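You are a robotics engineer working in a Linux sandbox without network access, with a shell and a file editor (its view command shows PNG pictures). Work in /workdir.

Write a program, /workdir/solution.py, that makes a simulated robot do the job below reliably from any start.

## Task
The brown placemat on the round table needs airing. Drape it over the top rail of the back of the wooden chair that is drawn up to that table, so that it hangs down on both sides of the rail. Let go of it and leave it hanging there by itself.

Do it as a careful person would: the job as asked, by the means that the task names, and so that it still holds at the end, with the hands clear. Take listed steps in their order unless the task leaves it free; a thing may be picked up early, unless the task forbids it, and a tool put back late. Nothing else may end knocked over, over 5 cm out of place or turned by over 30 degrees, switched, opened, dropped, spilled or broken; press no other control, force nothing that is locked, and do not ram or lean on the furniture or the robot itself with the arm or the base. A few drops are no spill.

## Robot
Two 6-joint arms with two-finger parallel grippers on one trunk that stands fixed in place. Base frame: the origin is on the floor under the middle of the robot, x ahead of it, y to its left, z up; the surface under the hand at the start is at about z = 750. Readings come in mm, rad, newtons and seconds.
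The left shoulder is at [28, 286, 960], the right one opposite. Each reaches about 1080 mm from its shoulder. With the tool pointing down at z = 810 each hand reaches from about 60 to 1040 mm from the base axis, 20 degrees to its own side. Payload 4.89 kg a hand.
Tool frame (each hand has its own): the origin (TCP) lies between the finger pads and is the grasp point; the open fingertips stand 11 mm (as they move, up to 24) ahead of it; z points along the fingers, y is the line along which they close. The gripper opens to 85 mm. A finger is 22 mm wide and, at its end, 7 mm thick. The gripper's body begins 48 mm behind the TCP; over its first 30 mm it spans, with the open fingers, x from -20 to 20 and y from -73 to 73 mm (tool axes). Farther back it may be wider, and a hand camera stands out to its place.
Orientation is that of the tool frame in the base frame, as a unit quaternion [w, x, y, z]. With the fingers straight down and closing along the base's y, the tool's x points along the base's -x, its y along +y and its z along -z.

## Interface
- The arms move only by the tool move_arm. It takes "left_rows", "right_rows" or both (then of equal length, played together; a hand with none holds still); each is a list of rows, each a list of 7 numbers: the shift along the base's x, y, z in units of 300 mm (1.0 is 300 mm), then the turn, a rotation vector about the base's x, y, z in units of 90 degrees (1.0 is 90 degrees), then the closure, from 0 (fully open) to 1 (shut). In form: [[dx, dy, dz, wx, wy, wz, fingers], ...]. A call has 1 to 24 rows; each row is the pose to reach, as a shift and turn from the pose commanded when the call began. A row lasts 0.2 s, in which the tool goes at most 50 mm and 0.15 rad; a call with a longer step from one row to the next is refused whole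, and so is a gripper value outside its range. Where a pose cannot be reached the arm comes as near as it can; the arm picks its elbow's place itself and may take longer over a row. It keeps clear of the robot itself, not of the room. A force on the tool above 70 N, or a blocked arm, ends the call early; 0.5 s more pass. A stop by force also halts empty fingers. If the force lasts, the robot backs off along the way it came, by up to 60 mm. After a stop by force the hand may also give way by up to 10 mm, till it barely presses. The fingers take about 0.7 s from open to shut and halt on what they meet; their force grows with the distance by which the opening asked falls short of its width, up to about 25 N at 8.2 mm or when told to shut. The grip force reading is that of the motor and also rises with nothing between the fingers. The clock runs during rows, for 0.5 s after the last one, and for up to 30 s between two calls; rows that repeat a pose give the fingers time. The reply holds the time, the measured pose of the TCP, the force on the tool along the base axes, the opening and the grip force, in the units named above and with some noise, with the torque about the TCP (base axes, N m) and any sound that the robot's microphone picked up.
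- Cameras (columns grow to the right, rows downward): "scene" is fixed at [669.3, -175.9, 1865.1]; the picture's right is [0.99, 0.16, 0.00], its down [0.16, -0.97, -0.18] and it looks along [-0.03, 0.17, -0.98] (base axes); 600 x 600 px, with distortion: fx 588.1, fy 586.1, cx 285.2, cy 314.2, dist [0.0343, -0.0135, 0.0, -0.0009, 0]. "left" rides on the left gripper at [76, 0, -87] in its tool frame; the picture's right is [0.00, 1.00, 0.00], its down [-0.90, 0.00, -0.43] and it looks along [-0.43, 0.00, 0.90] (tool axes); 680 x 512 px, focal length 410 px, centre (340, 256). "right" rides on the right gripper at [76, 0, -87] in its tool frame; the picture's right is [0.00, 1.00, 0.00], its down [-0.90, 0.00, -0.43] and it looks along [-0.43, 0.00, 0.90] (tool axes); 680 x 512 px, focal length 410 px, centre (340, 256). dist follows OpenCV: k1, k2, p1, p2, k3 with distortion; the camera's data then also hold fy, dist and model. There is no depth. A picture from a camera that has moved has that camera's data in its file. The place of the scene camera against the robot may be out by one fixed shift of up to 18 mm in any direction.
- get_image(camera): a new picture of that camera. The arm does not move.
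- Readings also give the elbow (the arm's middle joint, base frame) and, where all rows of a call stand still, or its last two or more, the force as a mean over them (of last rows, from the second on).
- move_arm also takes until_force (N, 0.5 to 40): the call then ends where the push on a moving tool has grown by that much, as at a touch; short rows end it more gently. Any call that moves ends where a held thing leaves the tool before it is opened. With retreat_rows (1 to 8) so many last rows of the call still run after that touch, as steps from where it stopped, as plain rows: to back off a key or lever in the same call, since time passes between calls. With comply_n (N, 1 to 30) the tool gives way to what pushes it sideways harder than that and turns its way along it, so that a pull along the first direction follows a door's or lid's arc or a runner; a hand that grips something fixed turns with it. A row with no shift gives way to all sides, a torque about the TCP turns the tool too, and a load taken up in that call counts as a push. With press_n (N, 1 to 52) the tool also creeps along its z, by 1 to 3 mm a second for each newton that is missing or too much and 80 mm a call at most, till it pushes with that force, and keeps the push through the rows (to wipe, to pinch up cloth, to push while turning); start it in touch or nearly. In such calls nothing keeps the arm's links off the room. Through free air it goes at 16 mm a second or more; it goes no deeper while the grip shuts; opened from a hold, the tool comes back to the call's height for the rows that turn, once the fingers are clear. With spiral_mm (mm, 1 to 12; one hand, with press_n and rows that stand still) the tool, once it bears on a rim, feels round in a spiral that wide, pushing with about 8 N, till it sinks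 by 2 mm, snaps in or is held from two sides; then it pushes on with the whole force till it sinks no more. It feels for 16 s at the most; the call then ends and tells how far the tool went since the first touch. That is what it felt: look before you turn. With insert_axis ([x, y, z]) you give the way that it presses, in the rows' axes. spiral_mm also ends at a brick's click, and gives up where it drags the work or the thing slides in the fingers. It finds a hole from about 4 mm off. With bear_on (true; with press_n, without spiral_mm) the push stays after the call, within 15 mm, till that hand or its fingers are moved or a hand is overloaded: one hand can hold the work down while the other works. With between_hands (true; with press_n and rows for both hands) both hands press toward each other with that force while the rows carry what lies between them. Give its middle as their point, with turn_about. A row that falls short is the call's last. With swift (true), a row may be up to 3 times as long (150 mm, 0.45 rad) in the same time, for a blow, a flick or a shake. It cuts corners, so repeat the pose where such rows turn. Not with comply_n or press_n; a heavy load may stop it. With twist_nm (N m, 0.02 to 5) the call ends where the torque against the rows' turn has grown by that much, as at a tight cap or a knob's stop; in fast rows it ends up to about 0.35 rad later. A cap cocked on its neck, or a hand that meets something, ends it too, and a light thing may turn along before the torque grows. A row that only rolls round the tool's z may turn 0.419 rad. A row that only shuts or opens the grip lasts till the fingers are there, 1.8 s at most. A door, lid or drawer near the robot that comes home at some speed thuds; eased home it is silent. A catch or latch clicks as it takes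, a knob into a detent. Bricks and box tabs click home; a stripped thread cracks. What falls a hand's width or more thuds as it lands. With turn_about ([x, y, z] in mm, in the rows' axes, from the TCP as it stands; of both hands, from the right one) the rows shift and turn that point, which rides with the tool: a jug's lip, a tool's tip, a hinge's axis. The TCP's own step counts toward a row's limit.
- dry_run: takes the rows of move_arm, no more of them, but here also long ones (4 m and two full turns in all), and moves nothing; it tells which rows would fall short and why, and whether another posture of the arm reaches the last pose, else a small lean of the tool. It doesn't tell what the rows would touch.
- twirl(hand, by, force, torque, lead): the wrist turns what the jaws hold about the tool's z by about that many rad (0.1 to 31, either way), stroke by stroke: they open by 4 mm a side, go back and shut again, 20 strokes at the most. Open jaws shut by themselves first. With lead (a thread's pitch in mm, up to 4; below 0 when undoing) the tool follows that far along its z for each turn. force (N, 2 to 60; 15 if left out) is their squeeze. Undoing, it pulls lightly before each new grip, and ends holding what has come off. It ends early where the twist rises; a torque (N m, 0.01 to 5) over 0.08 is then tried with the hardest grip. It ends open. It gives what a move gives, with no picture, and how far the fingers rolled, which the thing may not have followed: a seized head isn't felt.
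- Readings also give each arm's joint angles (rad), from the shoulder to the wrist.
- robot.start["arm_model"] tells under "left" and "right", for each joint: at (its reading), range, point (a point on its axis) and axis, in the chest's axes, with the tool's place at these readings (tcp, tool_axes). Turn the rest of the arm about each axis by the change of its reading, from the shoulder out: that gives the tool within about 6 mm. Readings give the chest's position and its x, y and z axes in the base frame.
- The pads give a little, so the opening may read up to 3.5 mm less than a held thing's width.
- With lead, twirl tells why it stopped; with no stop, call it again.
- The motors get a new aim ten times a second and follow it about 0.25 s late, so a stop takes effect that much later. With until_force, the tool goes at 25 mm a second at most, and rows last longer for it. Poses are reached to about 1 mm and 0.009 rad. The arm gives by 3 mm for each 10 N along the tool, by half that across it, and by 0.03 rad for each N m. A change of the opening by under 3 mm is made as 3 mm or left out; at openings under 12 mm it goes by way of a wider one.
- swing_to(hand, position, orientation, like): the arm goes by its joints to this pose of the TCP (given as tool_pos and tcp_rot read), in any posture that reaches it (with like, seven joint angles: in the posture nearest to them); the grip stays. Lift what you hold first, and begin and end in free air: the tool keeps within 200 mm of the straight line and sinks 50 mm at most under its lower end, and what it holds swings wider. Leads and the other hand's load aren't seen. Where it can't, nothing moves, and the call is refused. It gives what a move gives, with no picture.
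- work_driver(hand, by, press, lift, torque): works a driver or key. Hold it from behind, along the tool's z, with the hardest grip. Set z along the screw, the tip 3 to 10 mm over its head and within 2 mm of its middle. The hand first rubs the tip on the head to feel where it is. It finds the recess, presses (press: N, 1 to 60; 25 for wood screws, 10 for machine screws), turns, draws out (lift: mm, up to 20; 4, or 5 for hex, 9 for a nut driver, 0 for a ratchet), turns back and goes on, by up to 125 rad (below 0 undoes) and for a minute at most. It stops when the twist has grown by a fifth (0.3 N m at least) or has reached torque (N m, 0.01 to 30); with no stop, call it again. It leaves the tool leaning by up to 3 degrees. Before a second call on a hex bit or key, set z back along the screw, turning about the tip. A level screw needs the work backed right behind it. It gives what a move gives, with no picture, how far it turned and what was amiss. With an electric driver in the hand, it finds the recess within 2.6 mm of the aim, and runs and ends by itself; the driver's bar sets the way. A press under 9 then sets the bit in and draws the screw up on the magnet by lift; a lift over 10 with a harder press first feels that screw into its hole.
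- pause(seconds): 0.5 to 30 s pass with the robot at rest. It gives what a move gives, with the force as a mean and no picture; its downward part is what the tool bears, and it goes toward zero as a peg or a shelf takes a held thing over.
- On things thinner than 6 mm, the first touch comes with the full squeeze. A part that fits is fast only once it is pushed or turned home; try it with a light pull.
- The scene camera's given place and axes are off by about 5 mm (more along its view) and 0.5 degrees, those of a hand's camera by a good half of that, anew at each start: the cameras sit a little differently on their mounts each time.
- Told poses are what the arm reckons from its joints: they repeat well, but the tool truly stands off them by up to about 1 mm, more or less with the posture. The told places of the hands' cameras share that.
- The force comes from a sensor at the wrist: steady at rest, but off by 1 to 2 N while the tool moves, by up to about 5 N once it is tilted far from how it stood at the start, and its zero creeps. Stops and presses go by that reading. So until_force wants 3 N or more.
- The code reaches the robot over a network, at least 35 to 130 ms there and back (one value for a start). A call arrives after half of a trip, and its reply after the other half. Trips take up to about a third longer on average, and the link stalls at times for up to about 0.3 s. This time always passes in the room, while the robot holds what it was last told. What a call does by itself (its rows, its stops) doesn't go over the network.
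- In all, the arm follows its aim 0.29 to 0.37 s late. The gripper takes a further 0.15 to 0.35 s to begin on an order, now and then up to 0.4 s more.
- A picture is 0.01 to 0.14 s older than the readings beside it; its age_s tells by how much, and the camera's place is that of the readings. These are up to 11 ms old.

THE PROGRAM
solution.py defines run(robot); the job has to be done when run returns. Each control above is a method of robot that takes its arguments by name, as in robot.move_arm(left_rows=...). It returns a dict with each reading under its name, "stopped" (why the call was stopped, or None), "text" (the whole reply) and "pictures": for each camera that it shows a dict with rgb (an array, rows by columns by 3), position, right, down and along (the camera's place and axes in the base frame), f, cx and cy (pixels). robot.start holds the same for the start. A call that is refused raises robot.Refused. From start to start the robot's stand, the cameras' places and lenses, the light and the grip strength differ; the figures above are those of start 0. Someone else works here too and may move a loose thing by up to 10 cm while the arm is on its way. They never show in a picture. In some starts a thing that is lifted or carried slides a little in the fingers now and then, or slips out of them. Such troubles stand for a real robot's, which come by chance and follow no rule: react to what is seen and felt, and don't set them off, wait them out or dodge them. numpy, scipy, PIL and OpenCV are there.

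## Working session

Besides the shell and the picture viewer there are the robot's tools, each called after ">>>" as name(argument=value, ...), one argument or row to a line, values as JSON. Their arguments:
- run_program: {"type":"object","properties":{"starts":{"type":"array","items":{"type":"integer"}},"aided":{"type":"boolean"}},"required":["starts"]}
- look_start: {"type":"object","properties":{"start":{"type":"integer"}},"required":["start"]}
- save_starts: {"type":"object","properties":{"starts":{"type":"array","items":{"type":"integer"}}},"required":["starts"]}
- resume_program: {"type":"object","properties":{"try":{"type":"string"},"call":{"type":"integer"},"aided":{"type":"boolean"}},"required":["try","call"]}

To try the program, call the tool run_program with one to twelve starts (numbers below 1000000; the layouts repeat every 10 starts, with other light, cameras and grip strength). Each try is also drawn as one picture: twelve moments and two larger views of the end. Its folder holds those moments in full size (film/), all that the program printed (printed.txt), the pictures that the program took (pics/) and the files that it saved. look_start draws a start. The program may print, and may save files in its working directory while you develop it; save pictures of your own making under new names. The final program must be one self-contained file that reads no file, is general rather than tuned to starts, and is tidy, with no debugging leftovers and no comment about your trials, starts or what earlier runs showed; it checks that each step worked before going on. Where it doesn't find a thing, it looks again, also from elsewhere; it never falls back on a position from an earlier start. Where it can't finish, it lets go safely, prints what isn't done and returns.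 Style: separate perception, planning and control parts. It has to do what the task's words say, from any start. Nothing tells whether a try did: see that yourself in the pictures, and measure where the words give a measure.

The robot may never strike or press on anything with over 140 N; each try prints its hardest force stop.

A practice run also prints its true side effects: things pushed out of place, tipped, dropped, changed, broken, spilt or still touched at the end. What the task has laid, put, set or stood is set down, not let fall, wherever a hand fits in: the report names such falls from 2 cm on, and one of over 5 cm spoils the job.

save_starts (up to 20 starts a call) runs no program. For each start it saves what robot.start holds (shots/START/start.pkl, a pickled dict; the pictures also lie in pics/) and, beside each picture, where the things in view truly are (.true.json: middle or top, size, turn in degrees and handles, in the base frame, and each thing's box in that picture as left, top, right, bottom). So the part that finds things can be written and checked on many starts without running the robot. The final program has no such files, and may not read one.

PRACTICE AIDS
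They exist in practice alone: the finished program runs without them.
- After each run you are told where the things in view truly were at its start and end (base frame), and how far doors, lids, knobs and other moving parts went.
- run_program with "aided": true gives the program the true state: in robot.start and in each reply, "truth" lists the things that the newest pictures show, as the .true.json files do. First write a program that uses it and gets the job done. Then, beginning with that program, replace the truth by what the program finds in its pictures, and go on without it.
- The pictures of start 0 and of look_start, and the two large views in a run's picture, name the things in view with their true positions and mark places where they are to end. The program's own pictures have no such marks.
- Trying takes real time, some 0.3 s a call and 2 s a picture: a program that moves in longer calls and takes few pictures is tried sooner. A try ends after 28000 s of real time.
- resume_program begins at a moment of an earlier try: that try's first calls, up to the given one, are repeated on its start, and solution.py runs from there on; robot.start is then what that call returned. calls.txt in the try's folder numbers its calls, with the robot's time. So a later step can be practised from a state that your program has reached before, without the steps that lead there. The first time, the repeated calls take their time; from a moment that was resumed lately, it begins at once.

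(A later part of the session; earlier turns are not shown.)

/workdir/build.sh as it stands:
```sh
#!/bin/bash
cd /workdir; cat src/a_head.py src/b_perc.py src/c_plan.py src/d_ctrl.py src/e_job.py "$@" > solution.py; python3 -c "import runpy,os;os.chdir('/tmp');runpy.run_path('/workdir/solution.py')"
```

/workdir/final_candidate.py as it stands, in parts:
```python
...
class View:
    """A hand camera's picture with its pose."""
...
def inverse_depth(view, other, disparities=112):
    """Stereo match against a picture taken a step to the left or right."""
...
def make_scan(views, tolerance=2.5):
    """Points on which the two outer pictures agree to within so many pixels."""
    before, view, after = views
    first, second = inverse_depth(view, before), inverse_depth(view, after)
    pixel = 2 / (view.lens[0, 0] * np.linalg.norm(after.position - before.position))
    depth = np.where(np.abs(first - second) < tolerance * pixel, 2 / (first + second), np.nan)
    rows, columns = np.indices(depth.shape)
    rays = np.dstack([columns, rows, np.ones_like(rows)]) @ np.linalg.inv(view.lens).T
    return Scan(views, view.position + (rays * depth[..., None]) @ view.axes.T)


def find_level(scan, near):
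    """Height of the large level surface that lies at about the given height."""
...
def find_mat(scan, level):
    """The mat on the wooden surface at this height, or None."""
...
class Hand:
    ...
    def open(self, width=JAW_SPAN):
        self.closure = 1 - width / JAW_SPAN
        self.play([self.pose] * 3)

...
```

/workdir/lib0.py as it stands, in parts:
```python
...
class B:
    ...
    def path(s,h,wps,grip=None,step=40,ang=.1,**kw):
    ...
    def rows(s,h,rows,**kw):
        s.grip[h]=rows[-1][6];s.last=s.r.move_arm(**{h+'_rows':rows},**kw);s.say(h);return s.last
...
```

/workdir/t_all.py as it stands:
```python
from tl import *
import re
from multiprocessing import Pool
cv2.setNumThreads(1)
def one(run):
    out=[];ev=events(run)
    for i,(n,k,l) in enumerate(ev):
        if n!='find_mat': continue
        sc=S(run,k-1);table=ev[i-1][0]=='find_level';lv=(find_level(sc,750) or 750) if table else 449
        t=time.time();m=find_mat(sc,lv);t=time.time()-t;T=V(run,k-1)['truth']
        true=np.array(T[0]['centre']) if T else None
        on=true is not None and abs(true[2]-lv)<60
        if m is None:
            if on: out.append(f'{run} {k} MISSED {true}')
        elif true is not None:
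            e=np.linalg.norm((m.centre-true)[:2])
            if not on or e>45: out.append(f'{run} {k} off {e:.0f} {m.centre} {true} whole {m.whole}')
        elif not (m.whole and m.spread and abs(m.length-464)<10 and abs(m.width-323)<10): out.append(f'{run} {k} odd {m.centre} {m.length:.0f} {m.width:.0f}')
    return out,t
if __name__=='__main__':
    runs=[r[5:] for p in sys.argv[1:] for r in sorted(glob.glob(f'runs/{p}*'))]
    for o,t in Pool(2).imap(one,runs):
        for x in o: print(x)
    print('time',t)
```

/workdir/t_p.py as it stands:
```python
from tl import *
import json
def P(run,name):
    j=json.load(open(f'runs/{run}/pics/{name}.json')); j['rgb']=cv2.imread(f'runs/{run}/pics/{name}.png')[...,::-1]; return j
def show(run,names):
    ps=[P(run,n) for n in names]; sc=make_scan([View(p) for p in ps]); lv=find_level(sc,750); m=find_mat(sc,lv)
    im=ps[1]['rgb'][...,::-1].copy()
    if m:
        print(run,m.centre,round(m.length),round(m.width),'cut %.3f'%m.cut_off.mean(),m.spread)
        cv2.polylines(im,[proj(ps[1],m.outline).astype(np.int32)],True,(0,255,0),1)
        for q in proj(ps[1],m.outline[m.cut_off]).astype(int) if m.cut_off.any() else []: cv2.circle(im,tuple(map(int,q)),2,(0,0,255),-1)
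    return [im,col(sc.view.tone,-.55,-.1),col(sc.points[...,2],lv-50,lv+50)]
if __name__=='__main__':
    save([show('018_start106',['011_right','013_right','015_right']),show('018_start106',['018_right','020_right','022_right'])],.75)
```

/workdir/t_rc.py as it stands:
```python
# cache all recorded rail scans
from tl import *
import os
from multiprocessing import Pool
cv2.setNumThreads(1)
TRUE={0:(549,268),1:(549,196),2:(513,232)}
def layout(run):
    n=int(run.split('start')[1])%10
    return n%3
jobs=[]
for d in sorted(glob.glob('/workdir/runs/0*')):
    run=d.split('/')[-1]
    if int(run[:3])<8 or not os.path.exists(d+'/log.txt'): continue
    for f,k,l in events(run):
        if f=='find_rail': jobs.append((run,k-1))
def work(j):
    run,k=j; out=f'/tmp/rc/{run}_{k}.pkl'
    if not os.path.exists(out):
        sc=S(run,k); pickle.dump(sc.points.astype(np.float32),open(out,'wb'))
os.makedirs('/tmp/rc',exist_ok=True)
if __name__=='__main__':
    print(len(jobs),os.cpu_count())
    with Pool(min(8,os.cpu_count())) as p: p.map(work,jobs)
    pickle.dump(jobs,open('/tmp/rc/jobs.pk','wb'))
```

View /workdir/viz/a.jpg

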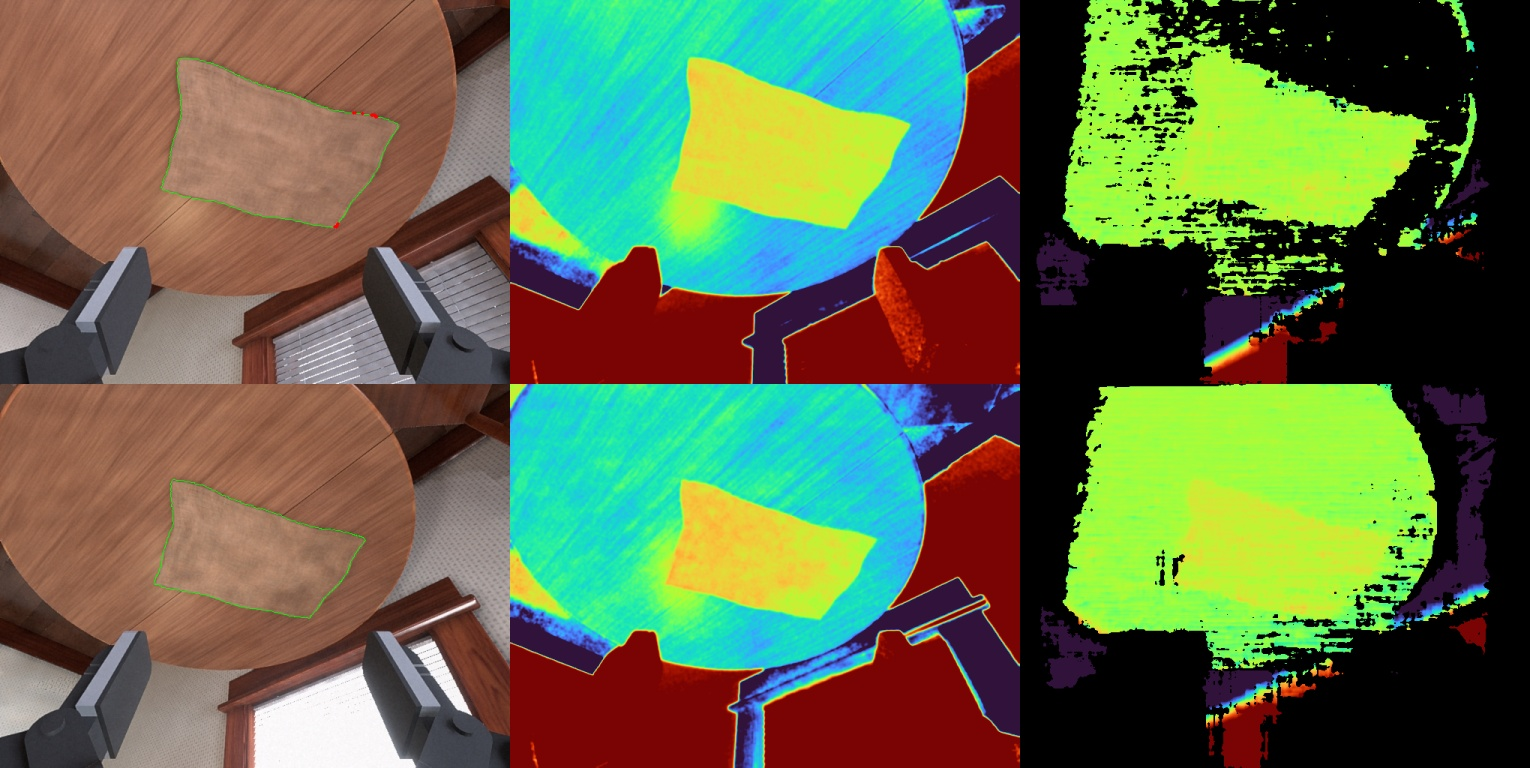

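```bash
cd /workdir && cat > t_s.py <<'EOF'
from t_p import *
import os
def mism(views):
    b,v,a=views; f,s=inverse_depth(v,b),inverse_depth(v,a)
    px=2/(v.lens[0,0]*np.linalg.norm(a.position-b.position)); d=(f-s)/px; d=d[np.isfinite(d)]
    m=np.median(d); return m,(abs(d)<2.5).mean(),(abs(d-m)<2.5).mean()
out={'rail':[], 'mat':[], 'rail2':[]}
for r in sorted(glob.glob('runs/01[489]_*')+glob.glob('runs/009_*')):
    run=r.split('/')[-1]; n=sorted(os.path.basename(f)[:-5] for f in glob.glob(r+'/pics/*.json') if not os.path.basename(f).startswith('000'))
    L=[x for x in n if 'left' in x]; R=[x for x in n if 'right' in x]
    for k,names in (('rail',L[:3]),('mat',R[:3])):
        out[k].append(mism([View(P(run,x)) for x in names]))
        if abs(out[k][-1][0])>1.5: print(run,k,np.round(out[k][-1],2).tolist())
np.set_printoptions(precision=2)
for k in ('rail','mat'): print(k,len(out[k]));print(np.percentile(out[k],[0,5,50,95,100],axis=0))
EOF
python3 t_s.py
```

```text
014_start64 mat [-1.99, 0.68, 0.93]
018_start106 mat [2.14, 0.57, 0.86]
019_start41027 mat [-1.71, 0.87, 0.97]
019_start9034 mat [-1.59, 0.85, 0.94]
rail 48
[[-1.15  0.79  0.81]
 [-0.59  0.84  0.84]
 [-0.08  0.91  0.91]
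 [ 0.41  0.94  0.94]
 [ 0.82  0.94  0.94]]
mat 48
[[-1.99  0.57  0.86]
 [-1.53  0.75  0.93]
 [ 0.08  0.96  0.96]
 [ 1.24  0.97  0.97]
 [ 2.14  0.97  0.98]]
```

```bash
cd /workdir && python3 - <<'EOF'
def edit(name, pairs):
    p=f'src/{name}.py'; s=open(p).read()
    for a,b in pairs:
        assert s.count(a)==1,(name,a,s.count(a))
        s=s.replace(a,b)
    open(p,'w').write(s)
edit('b_perc',[
("""    depth = np.where(np.abs(first - second) < tolerance * pixel, 2 / (first + second), np.nan)
""","""    mismatch = first - second
    mismatch -= np.nanmedian(mismatch)      # an error in a camera's axes shifts its whole picture
    depth = np.where(np.abs(mismatch) < tolerance * pixel, 2 / (first + second), np.nan)
""")])
EOF
rm -rf /tmp/rc; python3 t_rc.py; python3 t_r2.py | head -14
cat > t_m2.py <<'EOF'
from t_p import *
import os
T={0:(1011,-373),1:(1011,-445),2:(975,-409)}; rows=[]
for r in sorted(glob.glob('runs/01[4-9]_*')+glob.glob('runs/00[89]_*')):
    run=r.split('/')[-1]; n=sorted(os.path.basename(f)[:-5] for f in glob.glob(r+'/pics/*right.json') if not os.path.basename(f).startswith('000'))
    if len(n)<3: continue
    sc=make_scan([View(P(run,x)) for x in n[:3]]); m=find_mat(sc,find_level(sc,750))
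    if m is None: print(run,'None'); continue
    rows.append([*(m.centre[:2]-T[int(run[-1])%3]),m.centre[2],m.length,m.width,100*m.cut_off.mean()])
    if not(m.whole and m.spread) or abs(m.length-464)>10: print(run,np.array(rows[-1]),m.spread)
print(len(rows));print(np.percentile(rows,[0,5,50,95,100],axis=0))
EOF
python3 t_m2.py; python3 t_all.py 013 015 016 | tail -20
```

```text
248 2
016_start0 15 NONE 7300
016_start3 15 NONE 8043
016_start5 5 NONE 7268
016_start5 11 NONE 3720
244 
 [[ -9.1  -7.1 838.8 349.9   1.  -13.1   0.2]
 [ -6.8  -6.2 843.7 353.9   1.9 -11.5   0.7]
 [ -0.9  -0.9 850.  362.3   2.8  -5.4   4.1]
 [  4.7   2.3 859.  368.8   3.7   1.8  10.5]
 [  6.7   3.2 860.4 373.7   4.1   8.4  12.7]]
[[3295.     -0.72   -0.43   -0.28    0.      0.      0.      0.  ]
 [4016.46   -0.63   -0.4    -0.26    0.      0.      0.      0.  ]
 [5684.5    -0.52   -0.32   -0.19    0.      0.      0.      0.  ]
 [6725.     -0.48   -0.27   -0.15    0.      0.      0.      0.  ]
84
[[-12.5  -8.5 737.2 458.9 318.8   0. ]
 [ -4.5  -6.8 743.3 461.4 320.5   0. ]
 [  2.4  -1.  750.8 464.  323.    0. ]
 [  8.7   3.1 758.  468.2 325.9   0. ]
 [ 11.5   3.3 761.  469.  326.7   0.3]]
013_start12 10 off 70 [ 788.9 -232.2  757.8] [ 724. -206.  758.] whole False
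013_start17 17 off 56 [590.5  27.5 449. ] [585. -28. 464.] whole Falsemultiprocessing.pool.RemoteTraceback: 
"""
Traceback (most recent call last):
  File "/workdir/t_all.py", line 19, in one
    return out,t
               ^
UnboundLocalError: cannot access local variable 't' where it is not associated with a value
"""

The above exception was the direct cause of the following exception:

Traceback (most recent call last):
  File "/workdir/t_all.py", line 22, in <module>
    for o,t in Pool(2).imap(one,runs):
               ~~~~~~~~~~~~^^^^^^^^^^
UnboundLocalError: cannot access local variable 't' where it is not associated with a value
```

```bash
cd /workdir && ./build.sh && cp solution.py final_candidate.py && md5sum solution.py && grep -c -E "note\(|pickle|FAULT|truth" solution.py; awk 'length>104' solution.py
```

```text
308922dd8d6d7e769557a91a3936be63  solution.py
0
```

>>> run_program(
  starts=[200,201,202,203,204,205,206,207,208,209,210,211],
)

```text
start 200: the program ran to its end; ended at 74 s after 40 calls; force stops 0; side effects: none; picture: runs/020_start200/film.png
truly, at the start (base frame, mm): placemat middle [1011.0, -374.0, 752.0], its own corners [[787.0, -558.0, 753.0], [1091.0, -645.0, 755.0], [1221.0, -202.0, 756.0], [919.0, -114.0, 752.0]], 100% lying open
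truly, at the end (base frame, mm): placemat middle [553.0, 253.0, 748.0], its own corners [[411.0, 200.0, 604.0], [714.0, 200.0, 629.0], [691.0, 274.0, 653.0], [397.0, 283.0, 655.0]], 20% lying open
The placemat hangs over the chair's top rail.

start 201: the program ran to its end; ended at 76 s after 40 calls; force stops 0; side effects: none; picture: runs/020_start201/film.png
truly, at the start (base frame, mm): placemat middle [1011.0, -444.0, 752.0], its own corners [[788.0, -629.0, 753.0], [1091.0, -715.0, 755.0], [1222.0, -272.0, 756.0], [919.0, -185.0, 752.0]], 100% lying open
truly, at the end (base frame, mm): placemat middle [552.0, 184.0, 748.0], its own corners [[398.0, 113.0, 624.0], [702.0, 142.0, 624.0], [705.0, 202.0, 653.0], [401.0, 214.0, 644.0]], 18% lying open
The placemat hangs over the chair's top rail.

start 202: the program ran to its end; ended at 77 s after 40 calls; force stops 0; side effects: none; picture: runs/020_start202/film.png
truly, at the start (base frame, mm): placemat middle [976.0, -409.0, 752.0], its own corners [[752.0, -593.0, 753.0], [1056.0, -680.0, 755.0], [1186.0, -237.0, 756.0], [883.0, -149.0, 752.0]], 100% lying open
truly, at the end (base frame, mm): placemat middle [520.0, 218.0, 749.0], its own corners [[371.0, 152.0, 605.0], [675.0, 166.0, 618.0], [669.0, 236.0, 666.0], [361.0, 244.0, 663.0]], 19% lying open
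The placemat hangs over the chair's top rail.

start 203: the program ran to its end; ended at 75 s after 40 calls; force stops 0; side effects: none; picture: runs/020_start203/film.png
truly, at the start (base frame, mm): placemat middle [1011.0, -374.0, 752.0], its own corners [[787.0, -558.0, 753.0], [1091.0, -645.0, 755.0], [1221.0, -202.0, 756.0], [919.0, -114.0, 752.0]], 100% lying open
truly, at the end (base frame, mm): placemat middle [546.0, 254.0, 748.0], its own corners [[388.0, 180.0, 630.0], [694.0, 214.0, 625.0], [693.0, 309.0, 650.0], [399.0, 278.0, 639.0]], 19% lying open
The placemat hangs over the chair's top rail.

start 204: the program ran to its end; ended at 79 s after 40 calls; force stops 0; side effects: none; picture: runs/020_start204/film.png
truly, at the start (base frame, mm): placemat middle [1011.0, -445.0, 752.0], its own corners [[787.0, -629.0, 753.0], [1091.0, -716.0, 755.0], [1221.0, -272.0, 756.0], [919.0, -185.0, 752.0]], 100% lying open
truly, at the end (base frame, mm): placemat middle [552.0, 182.0, 747.0], its own corners [[409.0, 116.0, 601.0], [713.0, 129.0, 623.0], [686.0, 201.0, 655.0], [401.0, 211.0, 658.0]], 20% lying open
The placemat hangs over the chair's top rail.

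start 205: the program ran to its end; ended at 78 s after 40 calls; force stops 0; side effects: none; picture: runs/020_start205/film.png
truly, at the start (base frame, mm): placemat middle [975.0, -409.0, 752.0], its own corners [[752.0, -594.0, 753.0], [1055.0, -680.0, 755.0], [1186.0, -237.0, 756.0], [883.0, -150.0, 752.0]], 100% lying open
truly, at the end (base frame, mm): placemat middle [511.0, 220.0, 748.0], its own corners [[355.0, 147.0, 637.0], [657.0, 178.0, 632.0], [663.0, 255.0, 641.0], [358.0, 247.0, 635.0]], 18% lying open
The placemat hangs over the chair's top rail.

start 206: the program ran to its end; ended at 80 s after 40 calls; force stops 0; side effects: none; picture: runs/020_start206/film.png
truly, at the start (base frame, mm): placemat middle [1011.0, -373.0, 752.0], its own corners [[788.0, -558.0, 753.0], [1091.0, -645.0, 755.0], [1222.0, -201.0, 756.0], [919.0, -114.0, 752.0]], 100% lying open
truly, at the end (base frame, mm): placemat middle [546.0, 254.0, 748.0], its own corners [[393.0, 182.0, 624.0], [698.0, 215.0, 626.0], [693.0, 298.0, 650.0], [395.0, 279.0, 642.0]], 18% lying open
The placemat hangs over the chair's top rail.

start 207: the program ran to its end; ended at 78 s after 40 calls; force stops 0; side effects: none; picture: runs/020_start207/film.png
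truly, at the start (base frame, mm): placemat middle [1011.0, -445.0, 752.0], its own corners [[787.0, -629.0, 753.0], [1091.0, -716.0, 755.0], [1221.0, -272.0, 756.0], [919.0, -185.0, 752.0]], 100% lying open
truly, at the end (base frame, mm): placemat middle [552.0, 183.0, 748.0], its own corners [[404.0, 116.0, 620.0], [709.0, 134.0, 634.0], [695.0, 216.0, 646.0], [395.0, 217.0, 645.0]], 19% lying open
The placemat hangs over the chair's top rail.

start 208: the program ran to its end; ended at 78 s after 40 calls; force stops 0; side effects: none; picture: runs/020_start208/film.png
truly, at the start (base frame, mm): placemat middle [976.0, -409.0, 752.0], its own corners [[752.0, -593.0, 753.0], [1056.0, -680.0, 755.0], [1186.0, -237.0, 756.0], [883.0, -149.0, 752.0]], 100% lying open
truly, at the end (base frame, mm): placemat middle [514.0, 220.0, 748.0], its own corners [[375.0, 154.0, 615.0], [679.0, 167.0, 643.0], [645.0, 264.0, 638.0], [351.0, 249.0, 649.0]], 20% lying open
The placemat hangs over the chair's top rail.

start 209: the program ran to its end; ended at 79 s after 40 calls; force stops 0; side effects: none; picture: runs/020_start209/film.png
truly, at the start (base frame, mm): placemat middle [1011.0, -374.0, 752.0], its own corners [[787.0, -558.0, 753.0], [1091.0, -645.0, 755.0], [1221.0, -202.0, 756.0], [919.0, -114.0, 752.0]], 100% lying open
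truly, at the end (base frame, mm): placemat middle [551.0, 254.0, 748.0], its own corners [[414.0, 198.0, 608.0], [713.0, 202.0, 636.0], [690.0, 267.0, 646.0], [392.0, 279.0, 651.0]], 20% lying open
The placemat hangs over the chair's top rail.

start 210: the program ran to its end; ended at 79 s after 40 calls; force stops 0; side effects: none; picture: runs/020_start210/film.png
truly, at the start (base frame, mm): placemat middle [1011.0, -374.0, 752.0], its own corners [[787.0, -558.0, 753.0], [1091.0, -645.0, 755.0], [1221.0, -202.0, 756.0], [919.0, -114.0, 752.0]], 100% lying open
truly, at the end (base frame, mm): placemat middle [547.0, 253.0, 748.0], its own corners [[400.0, 184.0, 620.0], [706.0, 213.0, 633.0], [689.0, 293.0, 646.0], [391.0, 278.0, 644.0]], 19% lying open
The placemat hangs over the chair's top rail.

start 211: the program ran to its end; ended at 79 s after 40 calls; force stops 0; side effects: none; picture: runs/020_start211/film.png
truly, at the start (base frame, mm): placemat middle [1011.0, -445.0, 752.0], its own corners [[787.0, -629.0, 753.0], [1091.0, -716.0, 755.0], [1221.0, -272.0, 756.0], [919.0, -185.0, 752.0]], 100% lying open
truly, at the end (base frame, mm): placemat middle [551.0, 183.0, 748.0], its own corners [[400.0, 114.0, 621.0], [705.0, 140.0, 627.0], [698.0, 206.0, 649.0], [398.0, 216.0, 645.0]], 19% lying open
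The placemat hangs over the chair's top rail.
```

>>> run_program(
  starts=[3140,7751,18262,35973,52684,98315,164926,301837,487548,622159,845671,993402],
)

```text
start 3140: the program ran to its end; ended at 74 s after 40 calls; force stops 0; side effects: none; picture: runs/021_start3140/film.png
truly, at the start (base frame, mm): placemat middle [1011.0, -373.0, 752.0], its own corners [[788.0, -558.0, 753.0], [1091.0, -645.0, 755.0], [1222.0, -201.0, 756.0], [919.0, -114.0, 752.0]], 100% lying open
truly, at the end (base frame, mm): placemat middle [551.0, 255.0, 748.0], its own corners [[406.0, 188.0, 618.0], [712.0, 203.0, 638.0], [690.0, 296.0, 643.0], [394.0, 287.0, 646.0]], 20% lying open
The placemat hangs over the chair's top rail.

start 7751: the program ran to its end; ended at 77 s after 40 calls; force stops 0; side effects: none; picture: runs/021_start7751/film.png
truly, at the start (base frame, mm): placemat middle [1011.0, -445.0, 752.0], its own corners [[787.0, -629.0, 753.0], [1091.0, -716.0, 755.0], [1221.0, -272.0, 756.0], [919.0, -185.0, 752.0]], 100% lying open
truly, at the end (base frame, mm): placemat middle [551.0, 182.0, 749.0], its own corners [[412.0, 115.0, 611.0], [710.0, 133.0, 629.0], [691.0, 205.0, 649.0], [391.0, 212.0, 655.0]], 21% lying open
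The placemat hangs over the chair's top rail.

start 18262: the program ran to its end; ended at 79 s after 40 calls; force stops 0; side effects: none; picture: runs/021_start18262/film.png
truly, at the start (base frame, mm): placemat middle [976.0, -409.0, 752.0], its own corners [[752.0, -593.0, 753.0], [1056.0, -680.0, 755.0], [1186.0, -237.0, 756.0], [883.0, -149.0, 752.0]], 100% lying open
truly, at the end (base frame, mm): placemat middle [512.0, 221.0, 748.0], its own corners [[360.0, 149.0, 634.0], [665.0, 178.0, 637.0], [659.0, 259.0, 637.0], [356.0, 249.0, 635.0]], 18% lying open
The placemat hangs over the chair's top rail.

start 35973: the program ran to its end; ended at 77 s after 40 calls; force stops 0; side effects: none; picture: runs/021_start35973/film.png
truly, at the start (base frame, mm): placemat middle [1011.0, -373.0, 752.0], its own corners [[788.0, -558.0, 753.0], [1091.0, -645.0, 755.0], [1222.0, -201.0, 756.0], [919.0, -114.0, 752.0]], 100% lying open
truly, at the end (base frame, mm): placemat middle [549.0, 255.0, 748.0], its own corners [[407.0, 188.0, 616.0], [712.0, 203.0, 638.0], [685.0, 291.0, 642.0], [389.0, 287.0, 649.0]], 19% lying open
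The placemat hangs over the chair's top rail.

start 52684: the program ran to its end; ended at 75 s after 40 calls; force stops 0; side effects: none; picture: runs/021_start52684/film.png
truly, at the start (base frame, mm): placemat middle [1011.0, -445.0, 752.0], its own corners [[787.0, -629.0, 753.0], [1091.0, -716.0, 755.0], [1221.0, -272.0, 756.0], [919.0, -185.0, 752.0]], 100% lying open
truly, at the end (base frame, mm): placemat middle [550.0, 181.0, 748.0], its own corners [[414.0, 107.0, 614.0], [706.0, 147.0, 630.0], [690.0, 201.0, 646.0], [389.0, 208.0, 653.0]], 21% lying open
The placemat hangs over the chair's top rail.

start 98315: the program ran to its end; ended at 75 s after 40 calls; force stops 0; side effects: none; picture: runs/021_start98315/film.png
truly, at the start (base frame, mm): placemat middle [976.0, -409.0, 752.0], its own corners [[752.0, -593.0, 753.0], [1056.0, -680.0, 755.0], [1186.0, -237.0, 756.0], [883.0, -149.0, 752.0]], 100% lying open
truly, at the end (base frame, mm): placemat middle [513.0, 221.0, 748.0], its own corners [[362.0, 149.0, 629.0], [668.0, 179.0, 636.0], [653.0, 274.0, 640.0], [359.0, 247.0, 639.0]], 19% lying open
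The placemat hangs over the chair's top rail.

start 164926: the program ran to its end; ended at 79 s after 40 calls; force stops 0; side effects: none; picture: runs/021_start164926/film.png
truly, at the start (base frame, mm): placemat middle [1011.0, -374.0, 752.0], its own corners [[787.0, -558.0, 753.0], [1091.0, -645.0, 755.0], [1221.0, -202.0, 756.0], [919.0, -114.0, 752.0]], 100% lying open
truly, at the end (base frame, mm): placemat middle [554.0, 254.0, 748.0], its own corners [[413.0, 190.0, 604.0], [716.0, 199.0, 629.0], [697.0, 271.0, 657.0], [395.0, 281.0, 658.0]], 20% lying open
The placemat hangs over the chair's top rail.

start 301837: the program ran to its end; ended at 76 s after 40 calls; force stops 0; side effects: none; picture: runs/021_start301837/film.png
truly, at the start (base frame, mm): placemat middle [1011.0, -445.0, 752.0], its own corners [[787.0, -629.0, 753.0], [1091.0, -716.0, 755.0], [1221.0, -272.0, 756.0], [919.0, -185.0, 752.0]], 100% lying open
truly, at the end (base frame, mm): placemat middle [550.0, 182.0, 747.0], its own corners [[400.0, 112.0, 610.0], [704.0, 142.0, 616.0], [696.0, 224.0, 660.0], [397.0, 215.0, 654.0]], 19% lying open
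The placemat hangs over the chair's top rail.

start 487548: the program ran to its end; ended at 76 s after 40 calls; force stops 0; side effects: none; picture: runs/021_start487548/film.png
truly, at the start (base frame, mm): placemat middle [976.0, -409.0, 752.0], its own corners [[752.0, -593.0, 753.0], [1056.0, -680.0, 755.0], [1186.0, -237.0, 756.0], [883.0, -149.0, 752.0]], 100% lying open
truly, at the end (base frame, mm): placemat middle [519.0, 220.0, 749.0], its own corners [[374.0, 155.0, 617.0], [680.0, 166.0, 637.0], [664.0, 240.0, 647.0], [359.0, 249.0, 649.0]], 19% lying open
The placemat hangs over the chair's top rail.

start 622159: the program ran to its end; ended at 77 s after 40 calls; force stops 0; side effects: none; picture: runs/021_start622159/film.png
truly, at the start (base frame, mm): placemat middle [1011.0, -373.0, 752.0], its own corners [[788.0, -558.0, 753.0], [1091.0, -645.0, 755.0], [1222.0, -201.0, 756.0], [919.0, -114.0, 752.0]], 100% lying open
truly, at the end (base frame, mm): placemat middle [550.0, 254.0, 748.0], its own corners [[407.0, 193.0, 611.0], [709.0, 205.0, 631.0], [688.0, 268.0, 647.0], [391.0, 283.0, 654.0]], 20% lying open
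The placemat hangs over the chair's top rail.

start 845671: the program ran to its end; ended at 75 s after 40 calls; force stops 0; side effects: none; picture: runs/021_start845671/film.png
truly, at the start (base frame, mm): placemat middle [1011.0, -445.0, 752.0], its own corners [[787.0, -629.0, 753.0], [1091.0, -716.0, 755.0], [1221.0, -272.0, 756.0], [919.0, -185.0, 752.0]], 100% lying open
truly, at the end (base frame, mm): placemat middle [551.0, 182.0, 749.0], its own corners [[413.0, 109.0, 615.0], [706.0, 147.0, 631.0], [694.0, 201.0, 646.0], [390.0, 209.0, 652.0]], 21% lying open
The placemat hangs over the chair's top rail.

start 993402: the program ran to its end; ended at 77 s after 40 calls; force stops 0; side effects: none; picture: runs/021_start993402/film.png
truly, at the start (base frame, mm): placemat middle [976.0, -409.0, 752.0], its own corners [[752.0, -593.0, 753.0], [1056.0, -680.0, 755.0], [1186.0, -237.0, 756.0], [883.0, -149.0, 752.0]], 100% lying open
truly, at the end (base frame, mm): placemat middle [514.0, 219.0, 748.0], its own corners [[366.0, 150.0, 620.0], [672.0, 173.0, 634.0], [654.0, 270.0, 646.0], [359.0, 240.0, 643.0]], 19% lying open
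The placemat hangs over the chair's top rail.
```

```bash
cd /workdir && python3 - <<'EOF'
import cv2,glob,numpy as np
runs=sorted(glob.glob('runs/020_*'))+sorted(glob.glob('runs/021_*'),key=lambda r:int(r.split('start')[1]))
ims=[]
for r in runs:
    im=cv2.imread(r+'/film.png')[600:]
    im=np.hstack([im[:,120:520],im[:,694:1226]]); im=cv2.resize(im,None,fx=.46,fy=.46,interpolation=cv2.INTER_AREA)
    cv2.putText(im,r.split('start')[1],(4,18),0,.6,(0,255,255),2); ims.append(im)
cv2.imwrite('viz/e3.jpg',np.vstack([np.hstack(ims[i:i+4]) for i in range(0,24,4)]),[cv2.IMWRITE_JPEG_QUALITY,88])
EOF
md5sum solution.py runs/021_start993402/solution.py runs/020_start200/solution.py; cat runs/02[01]_*/printed.txt | sort | uniq -c; grep -n -E "^(import|from) " solution.py
```

```text
308922dd8d6d7e769557a91a3936be63  solution.py
308922dd8d6d7e769557a91a3936be63  runs/021_start993402/solution.py
308922dd8d6d7e769557a91a3936be63  runs/020_start200/solution.py
     24 The placemat hangs over the chair's top rail.
9:from contextlib import suppress
10:from dataclasses import dataclass
12:import cv2
13:import numpy as np
14:from scipy.spatial.transform import Rotation
```

View /workdir/viz/e3.jpg

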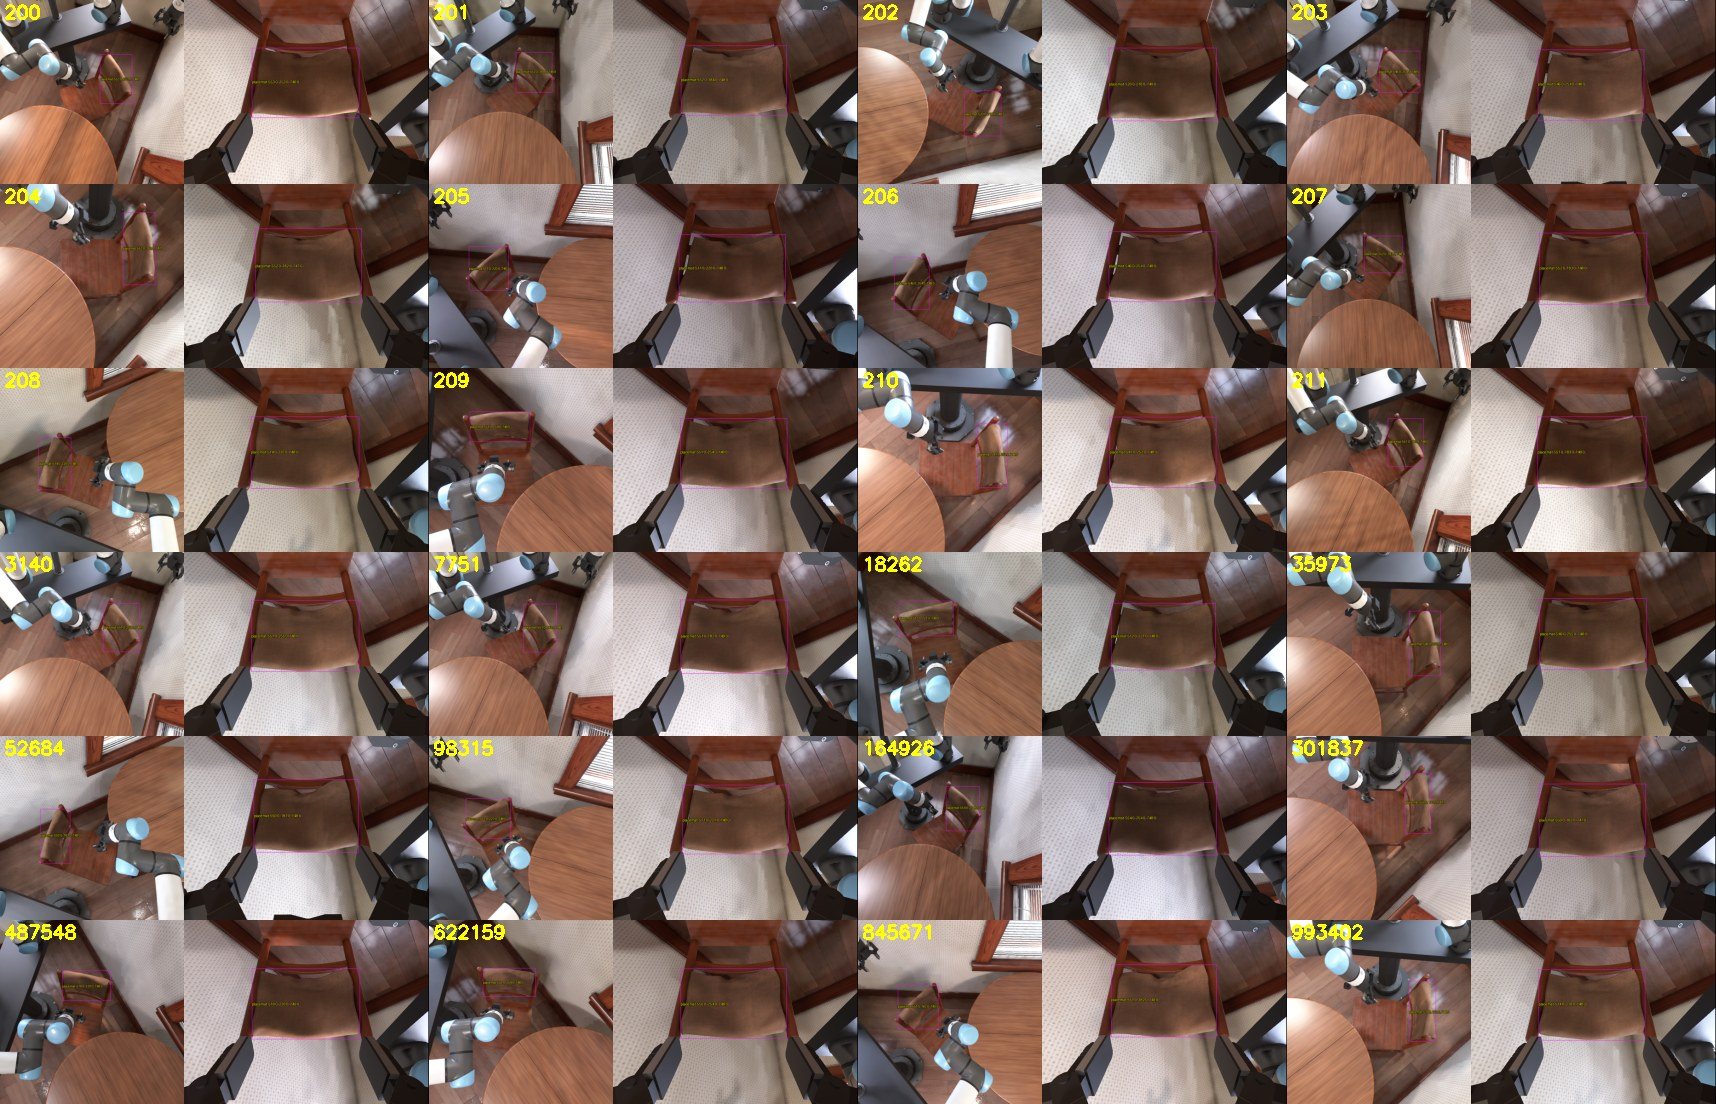

